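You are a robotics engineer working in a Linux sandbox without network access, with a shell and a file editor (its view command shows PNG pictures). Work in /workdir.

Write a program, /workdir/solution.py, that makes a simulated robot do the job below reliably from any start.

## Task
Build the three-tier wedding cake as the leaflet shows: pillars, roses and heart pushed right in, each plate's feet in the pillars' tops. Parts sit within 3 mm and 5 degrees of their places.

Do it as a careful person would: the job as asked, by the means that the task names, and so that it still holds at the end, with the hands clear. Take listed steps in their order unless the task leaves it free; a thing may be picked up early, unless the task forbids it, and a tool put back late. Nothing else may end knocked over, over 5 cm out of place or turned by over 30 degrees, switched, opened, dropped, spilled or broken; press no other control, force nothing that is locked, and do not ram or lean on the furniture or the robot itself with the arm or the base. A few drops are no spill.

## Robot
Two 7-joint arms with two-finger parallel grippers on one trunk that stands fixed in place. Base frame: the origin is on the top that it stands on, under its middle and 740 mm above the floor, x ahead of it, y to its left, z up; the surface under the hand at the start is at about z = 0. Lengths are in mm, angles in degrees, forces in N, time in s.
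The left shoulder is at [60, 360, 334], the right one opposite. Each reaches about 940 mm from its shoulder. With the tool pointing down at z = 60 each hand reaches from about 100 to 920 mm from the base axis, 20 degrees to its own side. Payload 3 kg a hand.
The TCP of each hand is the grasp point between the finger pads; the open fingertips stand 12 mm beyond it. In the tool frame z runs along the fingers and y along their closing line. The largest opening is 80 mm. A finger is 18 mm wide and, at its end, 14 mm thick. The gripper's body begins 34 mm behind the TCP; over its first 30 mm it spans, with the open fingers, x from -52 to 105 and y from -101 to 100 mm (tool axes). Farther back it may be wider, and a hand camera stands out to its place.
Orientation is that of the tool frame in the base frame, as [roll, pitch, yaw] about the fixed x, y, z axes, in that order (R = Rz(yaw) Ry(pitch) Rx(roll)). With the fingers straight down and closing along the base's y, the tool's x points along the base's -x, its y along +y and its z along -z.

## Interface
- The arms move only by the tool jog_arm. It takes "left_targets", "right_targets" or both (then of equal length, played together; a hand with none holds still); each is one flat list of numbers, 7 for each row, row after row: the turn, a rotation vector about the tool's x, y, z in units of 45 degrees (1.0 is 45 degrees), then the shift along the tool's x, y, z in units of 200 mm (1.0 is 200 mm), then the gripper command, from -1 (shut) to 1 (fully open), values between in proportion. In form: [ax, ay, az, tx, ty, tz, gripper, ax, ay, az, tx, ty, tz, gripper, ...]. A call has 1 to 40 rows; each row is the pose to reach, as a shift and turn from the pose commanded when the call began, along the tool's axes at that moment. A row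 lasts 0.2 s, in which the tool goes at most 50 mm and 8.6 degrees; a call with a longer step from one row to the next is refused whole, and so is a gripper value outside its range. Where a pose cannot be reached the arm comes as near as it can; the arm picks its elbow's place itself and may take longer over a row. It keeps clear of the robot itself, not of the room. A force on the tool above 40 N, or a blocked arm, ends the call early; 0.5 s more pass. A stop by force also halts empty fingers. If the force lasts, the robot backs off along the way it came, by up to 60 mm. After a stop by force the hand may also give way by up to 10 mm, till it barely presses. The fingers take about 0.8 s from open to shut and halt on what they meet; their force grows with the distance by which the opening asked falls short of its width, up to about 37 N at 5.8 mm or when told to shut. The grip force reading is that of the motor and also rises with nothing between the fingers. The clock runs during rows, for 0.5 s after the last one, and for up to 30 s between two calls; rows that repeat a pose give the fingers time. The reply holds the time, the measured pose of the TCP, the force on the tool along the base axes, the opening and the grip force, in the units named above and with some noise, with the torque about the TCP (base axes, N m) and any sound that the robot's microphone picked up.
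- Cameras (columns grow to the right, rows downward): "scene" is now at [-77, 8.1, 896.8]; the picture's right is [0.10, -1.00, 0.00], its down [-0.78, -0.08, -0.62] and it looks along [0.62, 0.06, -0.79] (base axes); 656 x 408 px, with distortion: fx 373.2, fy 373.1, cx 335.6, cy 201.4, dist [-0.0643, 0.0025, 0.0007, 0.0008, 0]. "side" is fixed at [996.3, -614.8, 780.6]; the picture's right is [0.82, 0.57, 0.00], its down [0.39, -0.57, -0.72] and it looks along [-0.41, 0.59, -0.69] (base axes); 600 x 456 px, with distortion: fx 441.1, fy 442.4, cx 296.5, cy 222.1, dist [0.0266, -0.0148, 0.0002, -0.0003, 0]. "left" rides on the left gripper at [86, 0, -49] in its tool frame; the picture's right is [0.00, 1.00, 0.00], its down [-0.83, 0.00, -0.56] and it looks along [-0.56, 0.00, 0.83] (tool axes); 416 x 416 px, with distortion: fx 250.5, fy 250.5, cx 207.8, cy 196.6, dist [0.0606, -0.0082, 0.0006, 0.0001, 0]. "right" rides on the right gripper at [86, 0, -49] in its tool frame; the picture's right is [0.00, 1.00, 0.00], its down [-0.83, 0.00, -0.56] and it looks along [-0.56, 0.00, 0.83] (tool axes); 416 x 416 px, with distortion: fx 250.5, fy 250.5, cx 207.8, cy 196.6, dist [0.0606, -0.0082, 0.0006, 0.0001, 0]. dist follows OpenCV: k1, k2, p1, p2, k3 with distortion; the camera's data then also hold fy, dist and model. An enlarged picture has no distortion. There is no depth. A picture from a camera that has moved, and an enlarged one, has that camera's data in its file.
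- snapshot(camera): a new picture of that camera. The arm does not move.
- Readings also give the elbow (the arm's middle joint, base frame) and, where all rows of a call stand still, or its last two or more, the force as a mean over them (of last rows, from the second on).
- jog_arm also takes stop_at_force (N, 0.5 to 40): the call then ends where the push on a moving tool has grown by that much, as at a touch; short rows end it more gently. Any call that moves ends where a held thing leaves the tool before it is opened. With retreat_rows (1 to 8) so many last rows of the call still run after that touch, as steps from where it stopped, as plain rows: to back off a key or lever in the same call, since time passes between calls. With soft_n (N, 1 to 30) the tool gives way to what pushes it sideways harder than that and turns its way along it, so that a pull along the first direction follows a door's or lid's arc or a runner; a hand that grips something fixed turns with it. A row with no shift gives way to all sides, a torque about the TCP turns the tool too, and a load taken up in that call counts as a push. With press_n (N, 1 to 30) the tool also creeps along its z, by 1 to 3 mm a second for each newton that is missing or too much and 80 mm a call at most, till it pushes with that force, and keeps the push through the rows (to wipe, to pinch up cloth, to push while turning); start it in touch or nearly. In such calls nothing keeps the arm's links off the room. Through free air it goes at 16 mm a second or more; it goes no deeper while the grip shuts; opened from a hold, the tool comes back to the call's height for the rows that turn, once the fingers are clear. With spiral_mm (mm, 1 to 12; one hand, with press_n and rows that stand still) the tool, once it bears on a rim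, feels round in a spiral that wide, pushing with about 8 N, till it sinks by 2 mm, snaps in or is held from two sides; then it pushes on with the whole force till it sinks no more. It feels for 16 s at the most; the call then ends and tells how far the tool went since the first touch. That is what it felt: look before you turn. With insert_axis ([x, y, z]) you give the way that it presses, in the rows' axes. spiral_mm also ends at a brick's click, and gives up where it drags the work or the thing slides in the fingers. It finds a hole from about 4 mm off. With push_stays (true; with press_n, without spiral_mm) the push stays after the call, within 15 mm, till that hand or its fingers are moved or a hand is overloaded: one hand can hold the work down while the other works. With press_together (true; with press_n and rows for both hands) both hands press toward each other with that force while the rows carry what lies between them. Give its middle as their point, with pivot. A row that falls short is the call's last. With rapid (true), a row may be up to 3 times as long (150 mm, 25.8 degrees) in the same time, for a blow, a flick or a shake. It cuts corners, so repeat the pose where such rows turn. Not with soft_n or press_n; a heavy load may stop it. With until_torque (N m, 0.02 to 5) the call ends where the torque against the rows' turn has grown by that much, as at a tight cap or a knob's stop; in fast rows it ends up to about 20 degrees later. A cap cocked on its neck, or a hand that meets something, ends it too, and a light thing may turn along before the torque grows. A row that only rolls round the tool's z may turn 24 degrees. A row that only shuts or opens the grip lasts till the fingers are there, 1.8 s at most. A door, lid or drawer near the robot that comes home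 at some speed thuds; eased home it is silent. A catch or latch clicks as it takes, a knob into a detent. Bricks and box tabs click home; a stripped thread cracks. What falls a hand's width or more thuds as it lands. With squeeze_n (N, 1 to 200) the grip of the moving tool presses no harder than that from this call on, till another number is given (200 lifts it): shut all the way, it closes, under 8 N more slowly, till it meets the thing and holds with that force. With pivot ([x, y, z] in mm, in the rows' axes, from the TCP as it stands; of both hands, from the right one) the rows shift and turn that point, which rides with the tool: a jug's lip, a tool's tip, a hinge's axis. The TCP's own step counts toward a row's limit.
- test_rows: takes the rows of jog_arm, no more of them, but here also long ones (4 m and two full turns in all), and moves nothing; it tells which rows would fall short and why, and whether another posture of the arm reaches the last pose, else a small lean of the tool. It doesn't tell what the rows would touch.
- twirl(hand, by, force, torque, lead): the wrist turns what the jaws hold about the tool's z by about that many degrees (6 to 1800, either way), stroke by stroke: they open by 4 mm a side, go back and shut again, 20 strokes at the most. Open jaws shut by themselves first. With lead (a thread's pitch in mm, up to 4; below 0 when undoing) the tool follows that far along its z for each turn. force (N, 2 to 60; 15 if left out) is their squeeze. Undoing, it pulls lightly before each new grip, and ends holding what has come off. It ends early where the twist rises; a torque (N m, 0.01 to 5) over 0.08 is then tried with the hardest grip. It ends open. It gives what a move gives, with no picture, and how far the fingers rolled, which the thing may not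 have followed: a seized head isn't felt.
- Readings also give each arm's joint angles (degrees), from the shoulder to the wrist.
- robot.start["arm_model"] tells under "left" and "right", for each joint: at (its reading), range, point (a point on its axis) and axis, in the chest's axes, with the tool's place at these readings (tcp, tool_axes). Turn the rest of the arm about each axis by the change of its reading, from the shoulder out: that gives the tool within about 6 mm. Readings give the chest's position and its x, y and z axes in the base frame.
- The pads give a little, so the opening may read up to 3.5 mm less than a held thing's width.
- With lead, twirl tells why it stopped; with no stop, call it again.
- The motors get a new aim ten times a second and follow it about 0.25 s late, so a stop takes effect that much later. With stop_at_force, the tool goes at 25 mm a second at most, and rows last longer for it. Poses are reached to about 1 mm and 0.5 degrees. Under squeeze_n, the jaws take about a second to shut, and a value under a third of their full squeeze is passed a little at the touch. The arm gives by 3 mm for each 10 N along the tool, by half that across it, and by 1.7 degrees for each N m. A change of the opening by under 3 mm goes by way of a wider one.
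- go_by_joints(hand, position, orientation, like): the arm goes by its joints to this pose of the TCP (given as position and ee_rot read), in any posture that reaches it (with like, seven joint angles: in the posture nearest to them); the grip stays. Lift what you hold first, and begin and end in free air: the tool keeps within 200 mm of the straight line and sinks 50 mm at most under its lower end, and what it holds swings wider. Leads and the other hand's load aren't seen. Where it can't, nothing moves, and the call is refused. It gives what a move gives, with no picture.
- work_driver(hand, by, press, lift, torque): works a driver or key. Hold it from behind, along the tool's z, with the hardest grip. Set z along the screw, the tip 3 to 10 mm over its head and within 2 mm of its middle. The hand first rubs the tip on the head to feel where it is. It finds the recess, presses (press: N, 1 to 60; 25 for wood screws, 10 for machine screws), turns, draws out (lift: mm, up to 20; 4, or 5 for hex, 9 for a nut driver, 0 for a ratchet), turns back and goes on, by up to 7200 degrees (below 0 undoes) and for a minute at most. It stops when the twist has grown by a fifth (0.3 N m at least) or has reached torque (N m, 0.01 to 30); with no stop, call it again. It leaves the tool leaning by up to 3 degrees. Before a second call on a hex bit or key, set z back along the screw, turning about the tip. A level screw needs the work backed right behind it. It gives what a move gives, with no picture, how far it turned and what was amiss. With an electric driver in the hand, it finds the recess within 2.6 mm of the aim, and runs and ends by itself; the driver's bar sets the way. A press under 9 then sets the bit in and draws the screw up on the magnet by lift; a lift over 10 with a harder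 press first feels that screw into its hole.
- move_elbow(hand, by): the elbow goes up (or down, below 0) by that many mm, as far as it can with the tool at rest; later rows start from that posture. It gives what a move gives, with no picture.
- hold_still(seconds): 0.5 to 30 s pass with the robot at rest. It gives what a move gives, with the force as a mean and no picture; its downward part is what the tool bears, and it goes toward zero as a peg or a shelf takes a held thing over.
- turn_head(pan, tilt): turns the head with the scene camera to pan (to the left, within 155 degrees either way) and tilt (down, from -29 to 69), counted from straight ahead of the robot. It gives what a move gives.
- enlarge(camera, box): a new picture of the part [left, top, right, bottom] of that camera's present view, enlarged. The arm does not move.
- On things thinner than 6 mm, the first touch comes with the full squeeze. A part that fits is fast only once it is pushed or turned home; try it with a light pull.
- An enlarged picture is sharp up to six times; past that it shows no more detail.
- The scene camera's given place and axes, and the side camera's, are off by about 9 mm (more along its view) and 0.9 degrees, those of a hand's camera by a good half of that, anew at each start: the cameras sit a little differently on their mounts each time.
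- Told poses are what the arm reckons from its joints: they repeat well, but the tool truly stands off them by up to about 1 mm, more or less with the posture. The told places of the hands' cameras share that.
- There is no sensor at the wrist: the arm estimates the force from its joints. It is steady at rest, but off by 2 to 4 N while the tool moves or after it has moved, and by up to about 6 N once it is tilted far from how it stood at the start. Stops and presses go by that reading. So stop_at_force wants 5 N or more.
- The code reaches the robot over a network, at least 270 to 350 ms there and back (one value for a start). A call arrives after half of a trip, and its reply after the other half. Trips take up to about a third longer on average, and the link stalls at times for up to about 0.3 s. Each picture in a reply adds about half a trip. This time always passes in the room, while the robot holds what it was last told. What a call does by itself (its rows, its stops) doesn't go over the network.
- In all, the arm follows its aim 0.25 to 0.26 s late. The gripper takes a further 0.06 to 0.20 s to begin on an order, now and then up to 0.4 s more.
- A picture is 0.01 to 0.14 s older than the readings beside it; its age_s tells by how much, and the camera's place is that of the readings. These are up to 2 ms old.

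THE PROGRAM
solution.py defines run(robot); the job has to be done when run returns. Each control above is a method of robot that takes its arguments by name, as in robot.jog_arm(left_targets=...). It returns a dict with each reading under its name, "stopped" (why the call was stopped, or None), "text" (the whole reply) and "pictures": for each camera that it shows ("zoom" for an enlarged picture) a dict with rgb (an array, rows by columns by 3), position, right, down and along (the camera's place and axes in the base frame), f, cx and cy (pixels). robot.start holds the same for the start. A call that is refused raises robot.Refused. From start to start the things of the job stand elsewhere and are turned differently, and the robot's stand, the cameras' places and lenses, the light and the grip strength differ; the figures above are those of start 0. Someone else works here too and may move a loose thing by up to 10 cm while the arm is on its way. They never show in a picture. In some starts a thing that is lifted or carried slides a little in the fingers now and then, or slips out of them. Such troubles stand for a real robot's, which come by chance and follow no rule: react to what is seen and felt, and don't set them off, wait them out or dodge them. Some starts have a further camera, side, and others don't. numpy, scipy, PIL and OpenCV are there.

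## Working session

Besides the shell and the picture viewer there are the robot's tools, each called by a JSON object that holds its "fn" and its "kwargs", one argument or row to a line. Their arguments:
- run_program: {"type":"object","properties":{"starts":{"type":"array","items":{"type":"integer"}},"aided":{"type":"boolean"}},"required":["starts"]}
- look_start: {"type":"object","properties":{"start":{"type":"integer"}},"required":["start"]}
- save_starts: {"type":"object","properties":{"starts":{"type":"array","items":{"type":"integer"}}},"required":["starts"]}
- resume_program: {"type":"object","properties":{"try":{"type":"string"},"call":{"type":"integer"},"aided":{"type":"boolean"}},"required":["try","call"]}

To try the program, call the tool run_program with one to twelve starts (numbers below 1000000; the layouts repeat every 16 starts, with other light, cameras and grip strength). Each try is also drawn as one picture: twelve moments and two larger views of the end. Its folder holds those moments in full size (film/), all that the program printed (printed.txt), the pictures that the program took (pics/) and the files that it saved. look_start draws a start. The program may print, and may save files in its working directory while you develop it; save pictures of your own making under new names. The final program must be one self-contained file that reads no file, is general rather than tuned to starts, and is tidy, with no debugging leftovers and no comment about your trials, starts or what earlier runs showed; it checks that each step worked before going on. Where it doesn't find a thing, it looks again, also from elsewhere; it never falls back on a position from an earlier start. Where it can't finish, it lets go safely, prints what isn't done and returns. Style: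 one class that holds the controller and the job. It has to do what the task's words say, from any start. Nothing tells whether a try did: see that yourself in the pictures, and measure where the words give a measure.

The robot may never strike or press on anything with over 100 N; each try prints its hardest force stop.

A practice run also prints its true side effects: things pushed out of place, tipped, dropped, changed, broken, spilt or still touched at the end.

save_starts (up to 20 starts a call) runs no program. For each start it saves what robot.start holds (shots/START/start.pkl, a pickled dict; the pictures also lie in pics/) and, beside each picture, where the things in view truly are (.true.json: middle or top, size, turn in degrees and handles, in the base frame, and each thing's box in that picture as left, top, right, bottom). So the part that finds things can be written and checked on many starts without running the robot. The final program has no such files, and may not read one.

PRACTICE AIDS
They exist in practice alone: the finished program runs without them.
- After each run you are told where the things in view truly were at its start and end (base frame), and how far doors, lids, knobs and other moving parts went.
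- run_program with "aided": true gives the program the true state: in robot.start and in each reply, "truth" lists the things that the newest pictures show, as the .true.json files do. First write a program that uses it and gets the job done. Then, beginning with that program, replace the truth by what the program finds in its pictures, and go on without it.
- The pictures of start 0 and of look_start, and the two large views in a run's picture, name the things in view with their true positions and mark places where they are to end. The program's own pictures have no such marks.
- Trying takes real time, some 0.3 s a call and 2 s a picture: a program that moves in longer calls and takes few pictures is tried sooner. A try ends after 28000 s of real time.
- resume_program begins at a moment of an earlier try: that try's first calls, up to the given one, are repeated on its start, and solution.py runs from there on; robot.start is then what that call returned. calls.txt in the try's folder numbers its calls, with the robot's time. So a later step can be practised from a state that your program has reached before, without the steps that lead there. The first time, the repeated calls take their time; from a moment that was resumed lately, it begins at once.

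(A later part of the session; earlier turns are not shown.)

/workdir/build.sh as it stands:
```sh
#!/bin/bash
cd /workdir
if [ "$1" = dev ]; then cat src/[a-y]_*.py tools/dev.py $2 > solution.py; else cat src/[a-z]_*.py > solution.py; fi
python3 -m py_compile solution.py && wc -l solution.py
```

```bash
cd /workdir && cat src/h_tiers.py
```

```text
    # ---------------------------------------------------------------- the upper tiers

    def measure(self, tier, view):
        """Where a picture shows a tier, in the frame in which it is expected, and the slope of the line of sight.

        It goes by the holes in its top and, for the top tier, by its six pink dots. None if they are not seen.
        """
        view = SimpleNamespace(**{**vars(view), "pose": inv(tier.pose) @ view.pose})
        holes, pose = self.holes(view, 0), None
        holes = holes[norm(holes[:, :3], axis=1) < tier.kind.radius]
        if tier.kind is not TOP:
            pose = self.triangle(holes, norm(tier.kind.sockets[0]))
        elif len(holes) == 1:
            red = cv2.GaussianBlur(np.log(view.rgb[..., 0] + 4) - np.log(view.rgb[..., 1] + 4), (0, 0), 2)
            dots = ring(39, 360, -9)
            facing = dots[:, :2] @ (view.pose[:2, 3] - holes[0, :2]) > 0
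            pink = (self.sample(red, self.project(view, dots + holes[0, :3])) * facing).reshape(6, 60).sum(0)
            pose = frame(holes[0, :3], np.argmax(pink))
        return None if pose is None else (pose, (view.pose - pose)[:3, 3] / view.pose[2, 3])

    def locate(self, tier, *levels):
        """Finds a tier's pose from where both cameras' lines of sight cross; its top is likely at one of the levels."""
        sort, views, yaws = tier.kind, [], np.r_[0:360:20]
        for hand in self.nearer_first(tier.pose[:3, 3])[::-1]:
            views.append(self.look(hand, tier.pose[:3, 3], 2.6 * sort.plate, (34, 45, 25), (260, 330), tier, yaws=yaws))
            yaws = heading(views[-1].pose[:3, 2]) + np.r_[70:300:20]
        tier.pose = frame(tier.pose[:3, 3], 180)
        if not all(self.measure(tier, view) for view in views):
            tier.pose = self.fit(sort, tier.pose, views, (12, 12, 10, 12, 12, 0), self.clutter(tier), rounds=20)[0]
        sightings = [self.measure(tier, view) for view in views]
        if not all(sightings):
            self.forget(tier)
            raise Setback(f"the {sort.name} is not where it should be")
        (first, one), (second, two) = sightings
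        rise = (second - first)[:3, 3] @ (one - two) / norm(one - two) ** 2
        rise = next((level for level in np.subtract(levels, tier.pose[2, 3]) if abs(rise - level) < 2.5), rise)
        yaw, period = heading(first[:3, 0]), 60 if sort is TOP else 120
        yaw = wrap(yaw + wrap(heading(second[:3, 0]) - yaw, 60) / 2, period)
        tier.pose = tier.pose @ frame((first[:3, 3] + second[:3, 3] + rise * (one + two)) / 2, yaw)
        pose, mark = self.fit(sort, tier.pose, views, (3, 3, 1.5, 4, 4, 0), self.clutter(tier), rounds=14)
        tier.pose = pose if tilt(pose) > 3 and mark > 0.35 else frame(tier.pose[:3, 3], heading(tier.pose[:3, 0]))

    def tier_seat(self, sort):
        """Where a tier belongs: on the pillars of the tier below, with half of that one's offset taken out."""
        post = TALL if sort is MIDDLE else SHORT
        below, bottom = self.having(post.tier)[0].pose, self.having(BOTTOM)[0].pose
        height = below[2, 3] + post.height - post.peg + sort.height
        return frame((*(below + bottom)[:2, 3] / 2, height), heading((below + bottom)[:3, 0]))

    def confirm(self, sort):
        """Checks that a tier which was just let go stands with its feet in the pillars' tops."""
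        seat = self.tier_seat(sort)
        tier = self.add(sort, seat)
        self.locate(tier, seat[2, 3])
        turn = heading(tier.pose[:3, 0]) - heading(seat[:3, 0])
        tier.pose = tier.pose @ frame(yaw=wrap(turn, 60 if sort is TOP else 120) - turn)
        if np.greater(apart(tier.pose, seat), (2.5, 4)).any():
            raise Setback(f"the {sort.name} does not sit on its pillars")
        if sort is TOP:
            tier.pose = spun(tier.pose, self.having(BOTTOM)[0].pose[:3, 0])
        tier.placed = True

    def waiting_tier(self, sort):
        """Finds a tier that is to be put on; if it is nowhere on the table, it may stand askew on the cake."""
        try:
            tier = self.loose(sort)[0]
        except Setback:
            tier = self.add(sort, self.tier_seat(sort))
        self.locate(tier, *[stance[2, 3] for stance in sort.stances])
        return tier

    def leave_riser(self, tier):
        if abs(tier.pose[2, 3] - tier.kind.top) < 3:
            self.fixtures.append(self.solids(tier)[-1])

    @staticmethod
    def cradle(pose, hold, out):
        """The tool's pose when the sides of its open fingers stand out mm off the rim of the middle tier's plate.

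        hold gives the side that they come from, their lean, the depth beyond the TCP at which the rim touches
        them, and a spin of 180 if the camera is to be on the inside.
        """
        reach = np.sqrt(MIDDLE.plate ** 2 - (CRADLE_GAP / 2) ** 2) + out
        rim = pose @ frame(yaw=hold.side) @ frame((reach, 0, 2 - MIDDLE.height), 180, -hold.lean)
        return rim @ DOWN @ frame((9, 0, -hold.depth), hold.spin)

    def best_cradle(self, tier, stages):
        """The best options, by hand, for both hands to hold the middle tier between them through these stages."""
        pairs, depth = [], max(1, 13.5 + MIDDLE.height - tier.pose[2, 3])
        for lean, bearing, spins in product(LEANS, range(0, 360, 6), ((0, 0), (180, 0), (0, 180))):
            if -25 < wrap(bearing + heading(tier.pose[:3, 0]) - 90) + 90 < 205:
                pairs.append([])
                for hand, side, spin in zip(HANDS, (bearing, bearing + 180), spins):
                    hold = SimpleNamespace(side=side, lean=lean, depth=depth, spin=spin)
                    hold.path = [self.cradle(pose, hold, out) for pose, out in stages]
                    strain = max(abs(self.roll(hand, hold.path[1]) + 45) - 110, 0)
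                    hold.cost = (LEANS[0] - lean) ** 2 + spin / 5 + strain
                    pairs[-1].append(hold)
        solids, least, best = self.obstacles(tier), np.inf, None
        for pair in sorted(pairs, key=lambda pair: pair[0].cost + pair[1].cost):
            if pair[0].cost + pair[1].cost >= least:
                break
            plans = [self.plan(hand, [option], solids, CRADLE_GAP, 12, True) for hand, option in zip(HANDS, pair)]
            for (i, left), (j, right) in product(*map(enumerate, plans)):
                ways = [[hold.way[int(n)] for n in np.linspace(0, len(hold.way) - 1, 10)] for hold in (left, right)]
                room = min(self.clearance(self.limbs("left", one), self.arm_solids("right", two, 0), enough=70)
                           for one, two in zip(*ways))
                cost = left.cost + right.cost + (70 - room) ** 2 / 40 + 20 * (bool(i) + bool(j))
                if room > 15 and cost < least:
                    least, best = cost, {"left": left, "right": right}
        return best

    def sag(self, hand, pose):
        """How far below a pose the cradled middle tier hangs at three spots of the pink ribbon on one hand's side."""
        view = self.photo(hand, self.centre(MIDDLE, pose), 240)
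        facing, heights, sags = heading(view.pose[:3, 3] - pose[:3, 3]), np.arange(-68, -25, 0.25), []
        for turn in -20, 0, 20:
            spots = carry(frame(pose[:3, 3], facing + turn), lattice([60], range(-6, 7, 2), heights))
            colours = np.log(self.sample(view.rgb, self.project(view, spots)) + 4)
            red = (colours[:, 0] - colours[:, 1]).reshape(-1, len(heights)).mean(0)
            band = np.convolve(red - np.median(red), np.full(45, 1 / 45), "same")
            sags.append(RIBBON - heights[band.argmax()] if band.max() > 0.15 else np.inf)
        return sags

    def mount_middle(self, sort):
        """Carries the middle tier by the rim of its plate, pressed lightly between both hands, onto the pillars."""
        tier = self.waiting_tier(sort)
        found, seat = tier.pose, self.tier_seat(sort)
        start = frame(carry(found, [-sort.height * UP])[0] + sort.height * UP, heading(found[:3, 0]))
        lifted, over = moved(start, (seat[2, 3] + HOVER - start[2, 3]) * UP), moved(seat, HOVER * UP)
        raised, low, across = moved(start, (FOOT + 2) * UP), moved(seat, (FOOT + 1) * UP), glide(lifted, over)
        stages = [(moved(start, 90 * UP), CLEAR), (moved(start, 40 * UP), CLEAR), (start, CLEAR), (start, SNUG)]
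        stages += [(pose, SNUG) for pose in [lifted] + across[5::6] + [over, low]]
        pair = self.best_cradle(tier, stages + [(low, CLEAR), (moved(low, 90 * UP), CLEAR)])
        if pair is None:
            raise Setback("the hands cannot get at the middle tier from both sides")
        snug = SNUG - min(self.slips + max(25 - pair["left"].lean, 0) / 3, 2.5)

        def both(poses, out=snug, **options):
            paths = {hand: [self.cradle(pose, hold, out) for pose in poses] for hand, hold in pair.items()}
            return self.jog(paths, **options)

        def sags(pose):
            return np.array([self.sag(hand, pose) for hand, hold in pair.items() if not hold.spin])

        def squeeze(pose, out=snug):
            return both([pose], 1, step=3) and both([pose], out / 2, step=0.4) and both([pose], out, step=0.2)

        def loosen(pose):
            """Opens slowly, so that the tier stays in the middle while it springs back and slides down."""
            both([pose], 1, step=0.25)
            both([pose], CLEAR, step=2)

        def leave(pose):
            both([moved(pose, 90 * UP)], CLEAR, step=20)

        def give_up(pose, reason):
            self.slips += 1
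            loosen(pose)
            leave(pose)
            raise Setback(reason)

        self.park("right")
        for hand in HANDS:
            self.arms[hand].gap = CRADLE_GAP
            self.travel(hand, pair[hand].path[0], pair[hand].way[0])
        self.refit(tier, [self.photo(hand, self.centre(sort, start), 240) for hand in HANDS])
        if apart(tier.pose, found)[0] > 3:
            raise Setback("the middle tier was moved")
        if not (both([moved(start, 30 * UP)], CLEAR) and both([start], CLEAR, step=5, stop_at_force=8)):
            leave(start)
            raise Setback("the hands met something beside the middle tier")
        if not (squeeze(start) and both(glide(start, raised), rest=10)) or np.abs(sags(raised)).mean(1).max() > 4.5:
            give_up(raised, "the middle tier did not come up between the hands")
        self.forget(tier)
        self.leave_riser(tier)
        if not both(glide(raised, lifted) + across):
            both([lifted], step=15, turn=2)
            back = raised if np.median(sags(lifted)) < 9 else lifted
            both([back], step=5, stop_at_force=6)
            give_up(back, "the middle tier could not be carried to the cake")
        sag = np.median(sags(over))
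        if sag > 12:
            give_up(over, "the middle tier slipped from between the hands")
        low = moved(low, max(sag, 0) * UP)
        both(glide(over, low), rest=2)
        loosen(low)
        for out in -2, -4, SNUG:
            if np.abs(sags(seat)).max() < 1.8:
                break
            low = moved(seat, 3 * UP)
            squeeze(low, out)
            loosen(low)
        leave(low)
        self.confirm(sort)

    def feet_show(self, before, after, pose):
        """How plainly feet have appeared under the top tier, between two pictures taken from one place."""
        points = (ring(32, 3, -TOP.height)[:, None] + lattice((-1, 0, 1), (-1, 0, 1), (-5, -4, -3))).reshape(-1, 3)
        old, new = (self.sample(view.rgb, self.project(view, carry(pose, points))) + 25 for view in (before, after))
        return np.abs(np.log(new / old)).mean()

    def placings(self, hand, grasp):
        """Yields the ways to stand the top tier, held like this, on its pillars."""
        options = []
        for turn in (0, 120, -120):
            seat = self.tier_seat(TOP) @ frame(yaw=turn)
            path = [moved(seat @ inv(grasp), rise * UP) for rise in (FOOT + HOVER, 0, 60)]
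            options.append(SimpleNamespace(path=path, seat=seat, cost=abs(turn) + self.effort(hand, path[1])))
        return self.plan(hand, options, self.obstacles(), gap=80)

    def mount_top(self, sort):
        """Takes the top tier gently by its sides, makes sure of where its feet are and stands it on the pillars."""
        if not self.carriers(sort):
            tier = self.waiting_tier(sort)
            choice = next(((hand, option) for hand in self.nearer_first(tier.pose[:3, 3])
                           for option in self.approaches(hand, tier)
                           if any(self.placings(hand, inv(option.grip.tool)))), None)
            if choice is None:
                raise Setback("the top tier cannot be reached")
            self.take(choice[0], tier, choice[1])
            self.leave_riser(tier)
        hand = self.carriers(sort)[0]
        load = self.arms[hand].load
        work = next(self.placings(hand, load.grasp), None)
        if work is None:
            raise Setback("the top tier cannot be put on as it is held")
        feet, levels = work.seat[:3, 3] + (15 - sort.height) * UP, []
        eyes = self.post_lookout(hand, work, feet, None, (90, 94, 87), range(0, 360, 60))
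        if len(eyes) < 2:
            raise Setback("the top tier's feet cannot be watched")
        for rise in FOOT + 9, FOOT + 3:
            views = [self.photo(eye, feet + 20 * UP, 150) for eye in eyes]
            self.gauge(hand, views)
            held = self.tool(hand) @ load.grasp
            levels.append(views[1])
            if tilt(held) > 10:
                raise Setback("the top tier turned in the fingers")
            if len(levels) == 2:
                right, wrong = (self.feet_show(*levels, held @ frame(yaw=yaw)) for yaw in (0, 60))
                if wrong > 1.5 * right:
                    load.grasp = load.grasp @ frame(yaw=np.copysign(60, wrap(180 - heading(load.origin[:3, 0]))))
                if right < 1.5 * wrong:
                    raise Setback("the top tier's feet are not over the pillars")
            self.ease(hand, moved(work.seat, rise * UP) @ inv(load.grasp), step=8, turn=3, rest=2)
        self.ease(hand, moved(work.seat, (FOOT - 2) * UP) @ inv(load.grasp), step=1, stop_at_force=5)
        self.let_go(hand)
        self.confirm(sort)
```

```bash
cd /workdir && ./build.sh && grep -n "truth\|open(\|pickle\|import" solution.py; awk 'length>120' solution.py | wc -l; md5sum solution.py
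```

```text
1724 solution.py
7:from itertools import combinations, islice, product
8:from types import SimpleNamespace
10:import cv2
11:import numpy as np
12:from scipy.optimize import least_squares
13:from scipy.spatial.transform import Rotation
0
55e95b09a2c888e279e7165fb907af88  solution.py
```

{"fn": "run_program", "kwargs": {
  "starts": [1008,2001,3010,4003,5012,6005]
}}

```text
start 1008: the program ran to its end; ended at 794 s after 392 calls; force stops 0; side effects: none; picture: runs/027_start1008/film.png
truly, at the start (base frame, mm): middle cake tier middle [501.0, 390.0, 62.0], turned 110.0 degrees; top cake tier middle [517.0, -131.0, 57.0], turned 102.0 degrees; heart topper middle [695.0, 487.0, 60.0], turned 92.0 degrees; tall white pillar middle [733.0, -332.0, 13.0], turned -105.0 degrees; short gold pillar middle [807.0, -311.0, 37.0], turned -36.0 degrees; sugar rose middle [701.0, 295.0, 47.0], turned 92.0 degrees; tall white pillar middle [722.0, -202.0, 56.0], turned 82.0 degrees; short gold pillar middle [782.0, -210.0, 53.0], turned 82.0 degrees; sugar rose middle [699.0, 359.0, 47.0], turned 92.0 degrees; tall white pillar middle [731.0, -140.0, 56.0], turned 82.0 degrees; short gold pillar middle [790.0, -148.0, 53.0], turned 82.0 degrees; sugar rose middle [697.0, 423.0, 47.0], turned 92.0 degrees; wedding cake leaflet middle [293.0, -147.0, 133.0], turned 86.0 degrees; narrow wooden riser middle [517.0, -131.0, 18.0], turned 102.0 degrees; bottom cake tier middle [615.0, 100.0, 44.0], turned 90.0 degrees; flower block middle [698.0, 391.0, 22.0], turned 92.0 degrees
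truly, at the end (base frame, mm): middle cake tier middle [614.0, 101.0, 174.0], turned 89.0 degrees; top cake tier middle [614.0, 100.0, 273.0], turned 89.0 degrees; heart topper middle [614.0, 100.0, 317.0], turned 90.0 degrees; tall white pillar middle [567.0, 100.0, 100.0], turned 1.0 degrees; short gold pillar middle [583.0, 100.0, 216.0], turned 8.0 degrees; sugar rose middle [575.0, 169.0, 91.0], turned 76.0 degrees; tall white pillar middle [639.0, 142.0, 100.0], turned 111.0 degrees; short gold pillar middle [629.0, 73.0, 216.0], turned 112.0 degrees; sugar rose middle [576.0, 32.0, 91.0], turned 61.0 degrees; tall white pillar middle [639.0, 58.0, 100.0], turned 95.0 degrees; short gold pillar middle [631.0, 128.0, 216.0], turned 98.0 degrees; sugar rose middle [694.0, 100.0, 91.0], turned 77.0 degrees
Setback: the heart is no longer where it was
Setback: the heart is no longer where it was
The cake is built.

start 2001: the program ran to its end; ended at 679 s after 349 calls; force stops 0; side effects: none; picture: runs/027_start2001/film.png
truly, at the start (base frame, mm): middle cake tier middle [520.0, 293.0, 62.0], turned 89.0 degrees; top cake tier middle [547.0, -233.0, 57.0], turned 123.0 degrees; heart topper middle [768.0, 461.0, 60.0], turned 96.0 degrees; tall white pillar middle [687.0, -266.0, 56.0], turned 89.0 degrees; short gold pillar middle [747.0, -268.0, 53.0], turned 89.0 degrees; sugar rose middle [787.0, 270.0, 47.0], turned 96.0 degrees; tall white pillar middle [689.0, -203.0, 56.0], turned 89.0 degrees; short gold pillar middle [749.0, -205.0, 53.0], turned 89.0 degrees; sugar rose middle [780.0, 334.0, 47.0], turned 96.0 degrees; tall white pillar middle [690.0, -140.0, 56.0], turned 89.0 degrees; short gold pillar middle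 [750.0, -142.0, 53.0], turned 89.0 degrees; sugar rose middle [774.0, 397.0, 47.0], turned 96.0 degrees; narrow wooden riser middle [547.0, -233.0, 18.0], turned 123.0 degrees; wedding cake leaflet middle [341.0, -340.0, 133.0], turned 87.0 degrees; pillar block middle [719.0, -204.0, 22.0], turned 89.0 degrees; bottom cake tier middle [615.0, 50.0, 44.0], turned 90.0 degrees
truly, at the end (base frame, mm): middle cake tier middle [615.0, 50.0, 174.0], turned 91.0 degrees; top cake tier middle [615.0, 50.0, 273.0], turned 92.0 degrees; heart topper middle [615.0, 50.0, 317.0], turned 90.0 degrees; tall white pillar middle [639.0, 92.0, 100.0], turned 118.0 degrees; short gold pillar middle [630.0, 78.0, 216.0], turned 104.0 degrees; sugar rose middle [575.0, -18.0, 91.0], turned 66.0 degrees; tall white pillar middle [567.0, 50.0, 100.0], turned 118.0 degrees; short gold pillar middle [583.0, 49.0, 216.0], turned 91.0 degrees; sugar rose middle [694.0, 50.0, 91.0], turned 81.0 degrees; tall white pillar middle [639.0, 9.0, 100.0], turned 103.0 degrees; short gold pillar middle [631.0, 24.0, 216.0], turned 104.0 degrees; sugar rose middle [575.0, 118.0, 91.0], turned 66.0 degrees; wedding cake leaflet middle [341.0, -340.0, 133.0], turned 87.0 degrees
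Setback: the top tier's feet are not over the pillars
The cake is built.

start 3010: the program ran to its end; ended at 760 s after 371 calls; force stops 0; side effects: none; picture: runs/027_start3010/film.png
truly, at the start (base frame, mm): middle cake tier middle [496.0, 309.0, 62.0], turned 96.0 degrees; top cake tier middle [524.0, -167.0, 57.0], turned 97.0 degrees; heart topper middle [739.0, 470.0, 60.0], turned 102.0 degrees; tall white pillar middle [750.0, -355.0, 13.0], turned 62.0 degrees; short gold pillar middle [721.0, -273.0, 53.0], turned 69.0 degrees; sugar rose middle [779.0, 282.0, 47.0], turned 102.0 degrees; tall white pillar middle [687.0, -193.0, 56.0], turned 69.0 degrees; short gold pillar middle [743.0, -214.0, 53.0], turned 69.0 degrees; sugar rose middle [766.0, 345.0, 47.0], turned 102.0 degrees; tall white pillar middle [709.0, -134.0, 56.0], turned 69.0 degrees; short gold pillar middle [765.0, -155.0, 53.0], turned 69.0 degrees; sugar rose middle [753.0, 408.0, 47.0], turned 102.0 degrees; narrow wooden riser middle [524.0, -167.0, 18.0], turned 97.0 degrees; wedding cake leaflet middle [340.0, -152.0, 133.0], turned 92.0 degrees; pillar block middle [715.0, -203.0, 22.0], turned 69.0 degrees; bottom cake tier middle [615.0, 50.0, 44.0], turned 90.0 degrees
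truly, at the end (base frame, mm): middle cake tier middle [615.0, 50.0, 174.0], turned 91.0 degrees; top cake tier middle [615.0, 50.0, 273.0], turned 90.0 degrees; heart topper middle [616.0, 50.0, 317.0], turned 90.0 degrees; tall white pillar middle [567.0, 49.0, 100.0], turned 81.0 degrees; short gold pillar middle [631.0, 77.0, 216.0], turned 85.0 degrees; sugar rose middle [576.0, 119.0, 91.0], turned 86.0 degrees; tall white pillar middle [639.0, 91.0, 100.0], turned 99.0 degrees; short gold pillar middle [631.0, 23.0, 216.0], turned 101.0 degrees; sugar rose middle [576.0, -18.0, 91.0], turned 72.0 degrees; tall white pillar middle [639.0, 9.0, 100.0], turned 84.0 degrees; short gold pillar middle [583.0, 49.0, 216.0], turned 67.0 degrees; sugar rose middle [694.0, 50.0, 91.0], turned 87.0 degrees
The cake is built.

start 4003: the program ran to its end; ended at 683 s after 348 calls; force stops 0; side effects: none; picture: runs/027_start4003/film.png
truly, at the start (base frame, mm): middle cake tier middle [506.0, 318.0, 62.0], turned 68.0 degrees; top cake tier middle [545.0, -232.0, 57.0], turned 62.0 degrees; heart topper middle [699.0, 470.0, 60.0], turned 92.0 degrees; tall white pillar middle [701.0, -292.0, 56.0], turned 107.0 degrees; short gold pillar middle [758.0, -274.0, 53.0], turned 107.0 degrees; sugar rose middle [707.0, 278.0, 47.0], turned 92.0 degrees; tall white pillar middle [683.0, -231.0, 56.0], turned 107.0 degrees; short gold pillar middle [740.0, -214.0, 53.0], turned 107.0 degrees; sugar rose middle [704.0, 342.0, 47.0], turned 92.0 degrees; tall white pillar middle [665.0, -171.0, 56.0], turned 107.0 degrees; short gold pillar middle [692.0, -113.0, 37.0], turned 119.0 degrees; sugar rose middle [701.0, 406.0, 47.0], turned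 92.0 degrees; wide wooden riser middle [506.0, 318.0, 18.0], turned 68.0 degrees; narrow wooden riser middle [545.0, -232.0, 18.0], turned 62.0 degrees; bottom cake tier middle [615.0, 50.0, 44.0], turned 90.0 degrees; pillar block middle [711.0, -223.0, 22.0], turned 107.0 degrees
truly, at the end (base frame, mm): middle cake tier middle [616.0, 50.0, 174.0], turned 90.0 degrees; top cake tier middle [616.0, 51.0, 273.0], turned 90.0 degrees; heart topper middle [616.0, 51.0, 317.0], turned 91.0 degrees; tall white pillar middle [639.0, 9.0, 100.0], turned 136.0 degrees; short gold pillar middle [632.0, 79.0, 216.0], turned 135.0 degrees; sugar rose middle [694.0, 50.0, 91.0], turned 93.0 degrees; tall white pillar middle [639.0, 92.0, 100.0], turned 136.0 degrees; short gold pillar middle [631.0, 23.0, 216.0], turned 121.0 degrees; sugar rose middle [576.0, -19.0, 91.0], turned 47.0 degrees; tall white pillar middle [567.0, 50.0, 100.0], turned 121.0 degrees; short gold pillar middle [584.0, 50.0, 216.0], turned 179.0 degrees; sugar rose middle [576.0, 118.0, 91.0], turned 63.0 degrees; wedding cake leaflet middle [347.0, -290.0, 133.0], turned 93.0 degrees
The cake is built.

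start 5012: the program ran to its end; ended at 1928 s after 687 calls; force stops 0; side effects: none; picture: runs/027_start5012/film.png
truly, at the start (base frame, mm): middle cake tier middle [519.0, 349.0, 62.0], turned 124.0 degrees; top cake tier middle [579.0, -197.0, 57.0], turned 90.0 degrees; heart topper middle [701.0, 542.0, 60.0], turned 98.0 degrees; tall white pillar middle [738.0, -289.0, 13.0], turned 91.0 degrees; short gold pillar middle [787.0, -323.0, 37.0], turned 114.0 degrees; sugar rose middle [727.0, 351.0, 47.0], turned 98.0 degrees; tall white pillar middle [727.0, -162.0, 56.0], turned 103.0 degrees; short gold pillar middle [786.0, -149.0, 53.0], turned 103.0 degrees; sugar rose middle [718.0, 415.0, 47.0], turned 98.0 degrees; tall white pillar middle [713.0, -100.0, 56.0], turned 103.0 degrees; short gold pillar middle [772.0, -87.0, 53.0], turned 103.0 degrees; sugar rose middle [710.0, 478.0, 47.0], turned 98.0 degrees; wedding cake leaflet middle [362.0, -259.0, 133.0], turned 91.0 degrees; narrow wooden riser middle [579.0, -197.0, 18.0], turned 90.0 degrees; bottom cake tier middle [615.0, 100.0, 44.0], turned 90.0 degrees; flower block middle [714.0, 446.0, 22.0], turned 98.0 degrees
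truly, at the end (base frame, mm): middle cake tier middle [519.0, 349.0, 62.0], turned 124.0 degrees; top cake tier middle [579.0, -197.0, 57.0], turned 90.0 degrees; heart topper middle [701.0, 542.0, 60.0], turned 98.0 degrees; tall white pillar middle [567.0, 100.0, 100.0], turned -150.0 degrees; short gold pillar middle [787.0, -323.0, 37.0], turned 114.0 degrees; sugar rose middle [576.0, 168.0, 91.0], turned 83.0 degrees; tall white pillar middle [639.0, 59.0, 100.0], turned 121.0 degrees; short gold pillar middle [785.0, -149.0, 53.0], turned 103.0 degrees; sugar rose middle [694.0, 100.0, 91.0], turned 92.0 degrees; tall white pillar middle [639.0, 141.0, 100.0], turned 117.0 degrees; short gold pillar middle [772.0, -87.0, 53.0], turned 103.0 degrees; sugar rose middle [575.0, 32.0, 91.0], turned 64.0 degrees; wedding cake leaflet middle [362.0, -259.0, 133.0], turned 91.0 degrees
Setback: the tall pillar did not come up in the fingers
Setback: the tall pillar does not sit in its place
Setback: the tall pillar is no longer where it was
Setback: no tall pillar was found
Setback: no tall pillar was found
Setback: no tall pillar was found
Setback: the tall pillar is no longer where it was
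Setback: no tall pillar was found
Setback: no tall pillar was found
Setback: the tall pillar is no longer where it was
Giving up: the tall pillar is no longer where it was
Not done: tall pillar, middle tier, short pillar, top tier, heart

start 6005: the program ran to its end; ended at 715 s after 336 calls; force stops 0; side effects: none; picture: runs/027_start6005/film.png
truly, at the start (base frame, mm): middle cake tier middle [566.0, 319.0, 62.0], turned 83.0 degrees; top cake tier middle [588.0, -172.0, 57.0], turned 82.0 degrees; heart topper middle [705.0, 456.0, 60.0], turned 99.0 degrees; tall white pillar middle [721.0, -282.0, 56.0], turned 95.0 degrees; short gold pillar middle [781.0, -276.0, 53.0], turned 95.0 degrees; sugar rose middle [734.0, 266.0, 47.0], turned 99.0 degrees; tall white pillar middle [715.0, -219.0, 56.0], turned 95.0 degrees; short gold pillar middle [775.0, -213.0, 53.0], turned 95.0 degrees; sugar rose middle [724.0, 329.0, 47.0], turned 99.0 degrees; tall white pillar middle [709.0, -156.0, 56.0], turned 95.0 degrees; short gold pillar middle [769.0, -151.0, 53.0], turned 95.0 degrees; sugar rose middle [715.0, 392.0, 47.0], turned 99.0 degrees; bottom cake tier middle [615.0, 50.0, 44.0], turned 90.0 degrees; narrow wooden riser middle [588.0, -172.0, 18.0], turned 82.0 degrees; pillar block middle [745.0, -216.0, 22.0], turned 95.0 degrees; wide wooden riser middle [566.0, 319.0, 18.0], turned 83.0 degrees
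truly, at the end (base frame, mm): middle cake tier middle [615.0, 50.0, 174.0], turned 91.0 degrees; top cake tier middle [615.0, 50.0, 273.0], turned 89.0 degrees; heart topper middle [615.0, 50.0, 317.0], turned 90.0 degrees; tall white pillar middle [639.0, 92.0, 100.0], turned 124.0 degrees; short gold pillar middle [631.0, 78.0, 216.0], turned 124.0 degrees; sugar rose middle [694.0, 50.0, 91.0], turned 84.0 degrees; tall white pillar middle [639.0, 9.0, 100.0], turned 109.0 degrees; short gold pillar middle [584.0, 49.0, 216.0], turned 81.0 degrees; sugar rose middle [575.0, 118.0, 91.0], turned 83.0 degrees; tall white pillar middle [567.0, 50.0, 100.0], turned 109.0 degrees; short gold pillar middle [631.0, 22.0, 216.0], turned 111.0 degrees; sugar rose middle [576.0, -19.0, 91.0], turned 68.0 degrees
The cake is built.
```

```bash
cd /workdir; ls runs/027_start5012 runs/027_start5012/pics | head -40; ls runs/027_start5012/pics | wc -l; sed -n 150,260p runs/027_start5012/calls.txt | cut -c1-150
```

```text
runs/027_start5012:
calls.txt
film
film.png
pics
printed.txt
solution.py

runs/027_start5012/pics:
000_left.json
000_left.png
000_right.json
000_right.png
000_scene.json
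000_scene.png
000_side.json
000_side.png
004_zoom.json
004_zoom.png
012_zoom.json
012_zoom.png
015_zoom.json
015_zoom.png
017_zoom.json
017_zoom.png
020_zoom.json
020_zoom.png
022_zoom.json
022_zoom.png
028_zoom.json
028_zoom.png
030_zoom.json
030_zoom.png
033_zoom.json
033_zoom.png
035_zoom.json
035_zoom.png
038_zoom.json
038_zoom.png
044_zoom.json
748
150 282.4 s enlarge
151 284.9 s jog_arm
152 285.3 s enlarge
153 286.8 s jog_arm
154 289.1 s jog_arm
155 292.1 s jog_arm
156 295.6 s jog_arm
157 297.7 s jog_arm
158 300.8 s jog_arm
159 302.1 s jog_arm
160 302.4 s enlarge
161 302.9 s enlarge
162 305.0 s jog_arm
163 305.3 s enlarge
164 305.8 s enlarge
165 311.0 s jog_arm
166 312.4 s jog_arm
167 314.2 s jog_arm
168 314.6 s enlarge
169 315.1 s enlarge
170 320.7 s jog_arm
171 321.9 s jog_arm
172 322.3 s enlarge
173 324.0 s jog_arm
174 324.4 s enlarge
175 326.0 s jog_arm
176 328.1 s jog_arm
177 330.7 s jog_arm
178 334.2 s jog_arm
179 341.6 s jog_arm
180 343.0 s jog_arm
181 344.5 s jog_arm
182 347.1 s jog_arm
183 348.6 s hold_still
184 350.0 s jog_arm
185 351.7 s jog_arm
186 354.0 s jog_arm
187 355.3 s jog_arm
188 355.6 s enlarge
189 359.2 s jog_arm
190 360.5 s jog_arm
191 360.8 s enlarge
192 365.8 s jog_arm
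193 367.2 s jog_arm
194 367.6 s enlarge
195 369.3 s jog_arm
196 369.6 s enlarge
197 371.2 s jog_arm
198 373.5 s jog_arm
199 376.3 s jog_arm
200 379.4 s jog_arm
201 380.8 s hold_still
202 382.2 s jog_arm
203 383.5 s jog_arm
204 389.4 s jog_arm
205 394.6 s jog_arm
206 394.9 s enlarge
207 396.2 s enlarge
208 399.3 s jog_arm
209 400.6 s jog_arm
210 400.9 s enlarge
211 404.3 s jog_arm
212 405.5 s jog_arm
213 405.8 s enlarge
214 410.6 s jog_arm
215 412.1 s jog_arm
216 412.5 s enlarge
217 414.2 s jog_arm
218 414.6 s enlarge
219 416.2 s jog_arm
220 418.5 s jog_arm
221 421.3 s jog_arm
222 424.8 s jog_arm
223 429.8 s jog_arm
224 435.9 s jog_arm
225 437.4 s jog_arm
226 437.7 s enlarge
227 438.2 s enlarge
228 440.3 s jog_arm
229 440.7 s enlarge
230 441.2 s enlarge
231 446.3 s jog_arm
232 447.6 s hold_still
233 449.0 s jog_arm
234 450.6 s jog_arm
235 451.0 s enlarge
236 451.5 s enlarge
237 456.5 s jog_arm
238 460.4 s jog_arm
239 460.8 s enlarge
240 465.0 s jog_arm
241 465.4 s enlarge
242 467.1 s enlarge
243 467.6 s enlarge
244 468.2 s enlarge
245 470.7 s jog_arm
246 471.0 s enlarge
247 472.2 s enlarge
248 472.8 s enlarge
249 473.4 s enlarge
250 476.6 s jog_arm
251 476.9 s enlarge
252 482.1 s enlarge
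253 484.7 s jog_arm
254 485.0 s enlarge
255 493.0 s enlarge
256 493.6 s enlarge
257 497.6 s jog_arm
258 497.9 s enlarge
259 504.7 s enlarge
260 509.0 s jog_arm
```

View /workdir/runs/027_start5012/film.png

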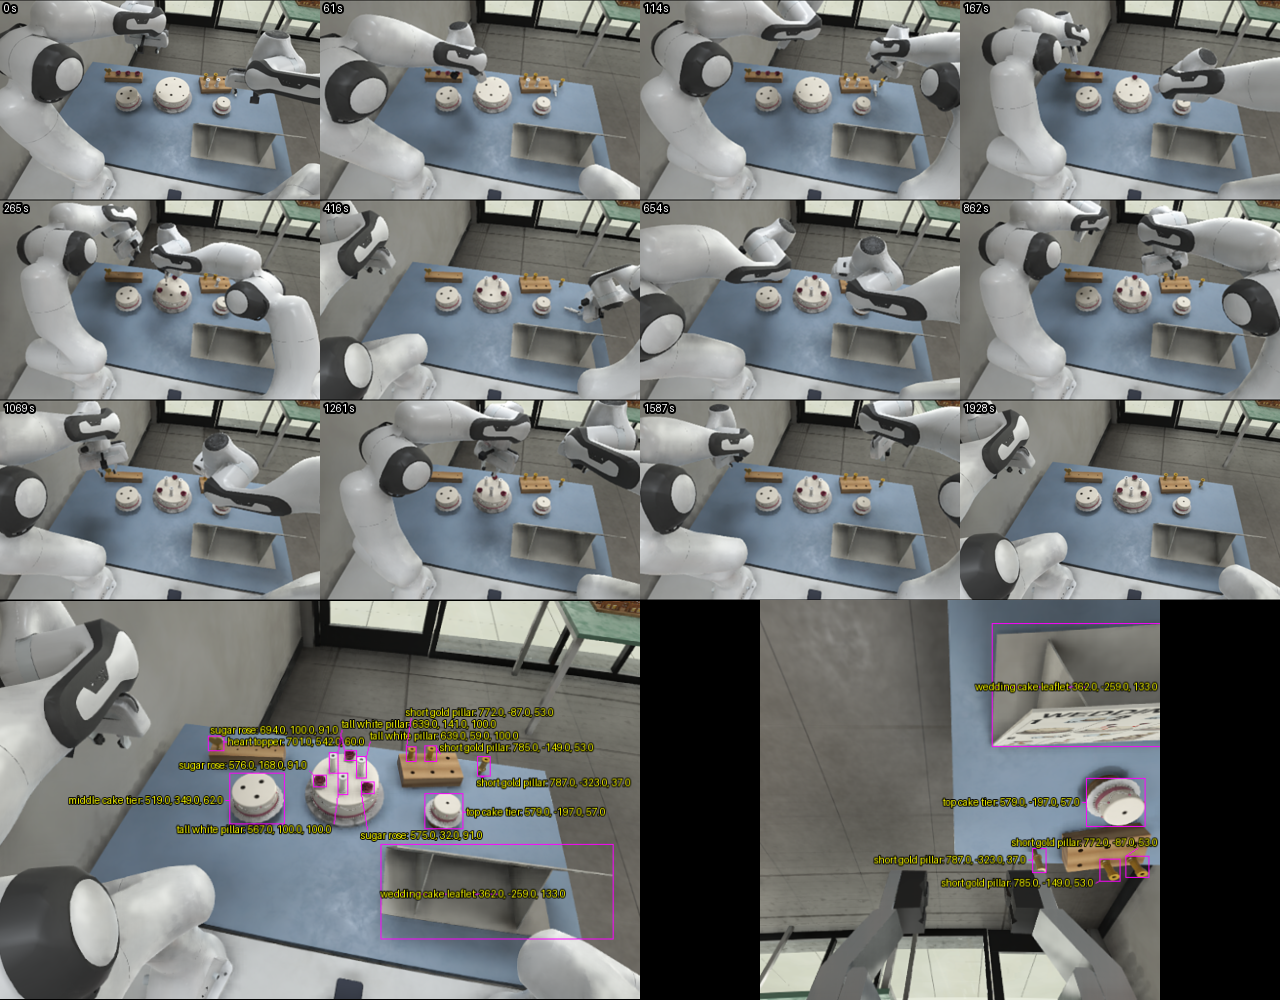

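```bash
cd /workdir && cat tools/mont.py | head -30; cat > /tmp/mm.py <<'E'
import sys, glob
from PIL import Image, ImageDraw
run=sys.argv[1]; ids=[int(a) for a in sys.argv[2].split(',')]; cols=int(sys.argv[3]) if len(sys.argv)>3 else 4
z=int(sys.argv[4]) if len(sys.argv)>4 else 400
ims=[]
for i in ids:
    f=glob.glob(f'/workdir/runs/{run}/pics/{i:03d}_*.png')
    if not f: print('none',i); continue
    im=Image.open(f[0]).convert('RGB').resize((z,z)); ImageDraw.Draw(im).text((4,4),str(i),fill=(255,255,0)); ims.append(im)
rows=(len(ims)+cols-1)//cols
M=Image.new('RGB',(cols*z,rows*z))
for n,im in enumerate(ims): M.paste(im,((n%cols)*z,(n//cols)*z))
M.save('/tmp/m.png')
E
cp /tmp/mm.py tools/mm.py; ls runs/027_start5012/pics | awk -F_ '$1>=220 && $1<=242' | grep png | tr '\n' ' '; python3 tools/mm.py 027_start5012 226,227,229,230,235,236,239,241 4 380; cat runs/027_start5012/pics/235_zoom.json
```

```text
import sys,cv2,numpy as np
def mont(files,out,cols=3,w=None,label=True):
    ims=[cv2.imread(f) if isinstance(f,str) else f for f in files]
    if w: ims=[cv2.resize(i,(w,int(i.shape[0]*w/i.shape[1])),interpolation=cv2.INTER_AREA if i.shape[1]>w else cv2.INTER_CUBIC) for i in ims]
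    H=max(i.shape[0] for i in ims);W=max(i.shape[1] for i in ims)
    rows=(len(ims)+cols-1)//cols
    o=np.zeros((rows*H,cols*W,3),np.uint8)
    for k,i in enumerate(ims):
        r,c=divmod(k,cols);o[r*H:r*H+i.shape[0],c*W:c*W+i.shape[1]]=i
        if label and isinstance(files[k],str): cv2.putText(o,'/'.join(files[k].split('/')[-3:]).replace('pics/','').replace('.png',''),(c*W+3,r*H+12),0,0.4,(0,255,255),1)
    cv2.imwrite(out,o)
if __name__=='__main__':
    mont(sys.argv[4:],sys.argv[1],int(sys.argv[2]),int(sys.argv[3]) or None)
223_zoom.png 226_zoom.png 229_zoom.png 231_zoom.png none 227
none 230
none 235
none 236
none 239
none 241cat: runs/027_start5012/pics/235_zoom.json: No such file or directory
```

View /tmp/m.png

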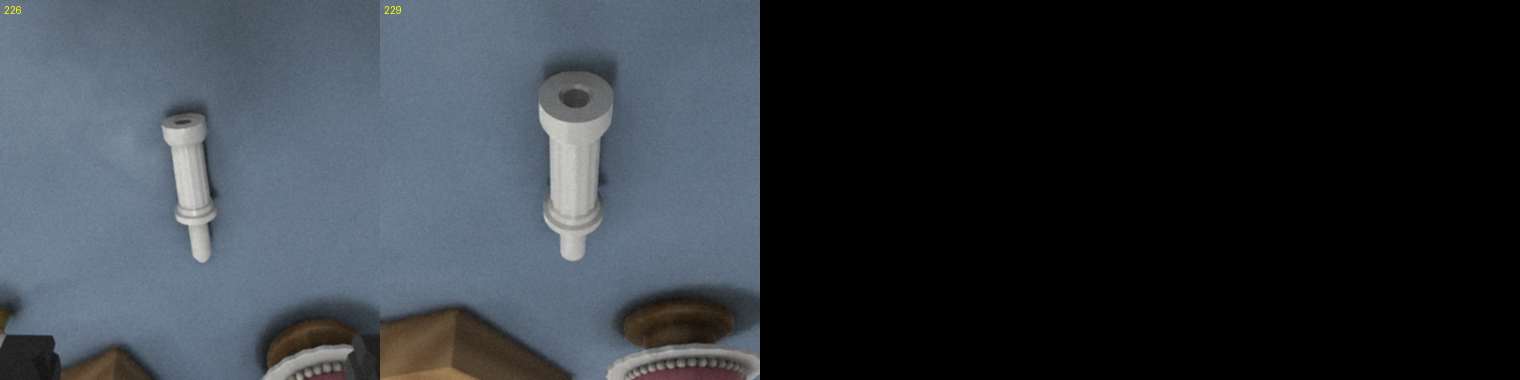

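```bash
cd /workdir && cat > tools/mm.py <<'E'
"""mm.py RUN CALLS [cols] [size]: montage of the enlarged pictures taken at these call numbers (a-b ranges allowed)"""
import sys, glob
from PIL import Image, ImageDraw
def table(run):
    calls=[int(l.split()[0]) for l in open(f'/workdir/runs/{run}/calls.txt') if l.strip().endswith('enlarge')]
    files=sorted(glob.glob(f'/workdir/runs/{run}/pics/*_zoom.png'),key=lambda f:int(f.split('/')[-1].split('_')[0]))
    return dict(zip(calls,files))
if __name__=='__main__':
    run=sys.argv[1]; T=table(run); ids=[]
    for a in sys.argv[2].split(','):
        lo,hi=(map(int,a.split('-')) if '-' in a else (int(a),int(a)))
        ids+=[i for i in range(lo,hi+1) if i in T]
    cols=int(sys.argv[3]) if len(sys.argv)>3 else 4
    z=int(sys.argv[4]) if len(sys.argv)>4 else 380
    ims=[]
    for i in ids:
        im=Image.open(T[i]).convert('RGB').resize((z,z)); ImageDraw.Draw(im).text((4,4),str(i),fill=(255,255,0)); ims.append(im)
    rows=(len(ims)+cols-1)//cols
    M=Image.new('RGB',(cols*z,rows*z))
    for n,im in enumerate(ims): M.paste(im,((n%cols)*z,(n//cols)*z))
    M.save('/tmp/m.png')
E
python3 tools/mm.py 027_start5012 226-241 4 380
```

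```text
(no output)
```

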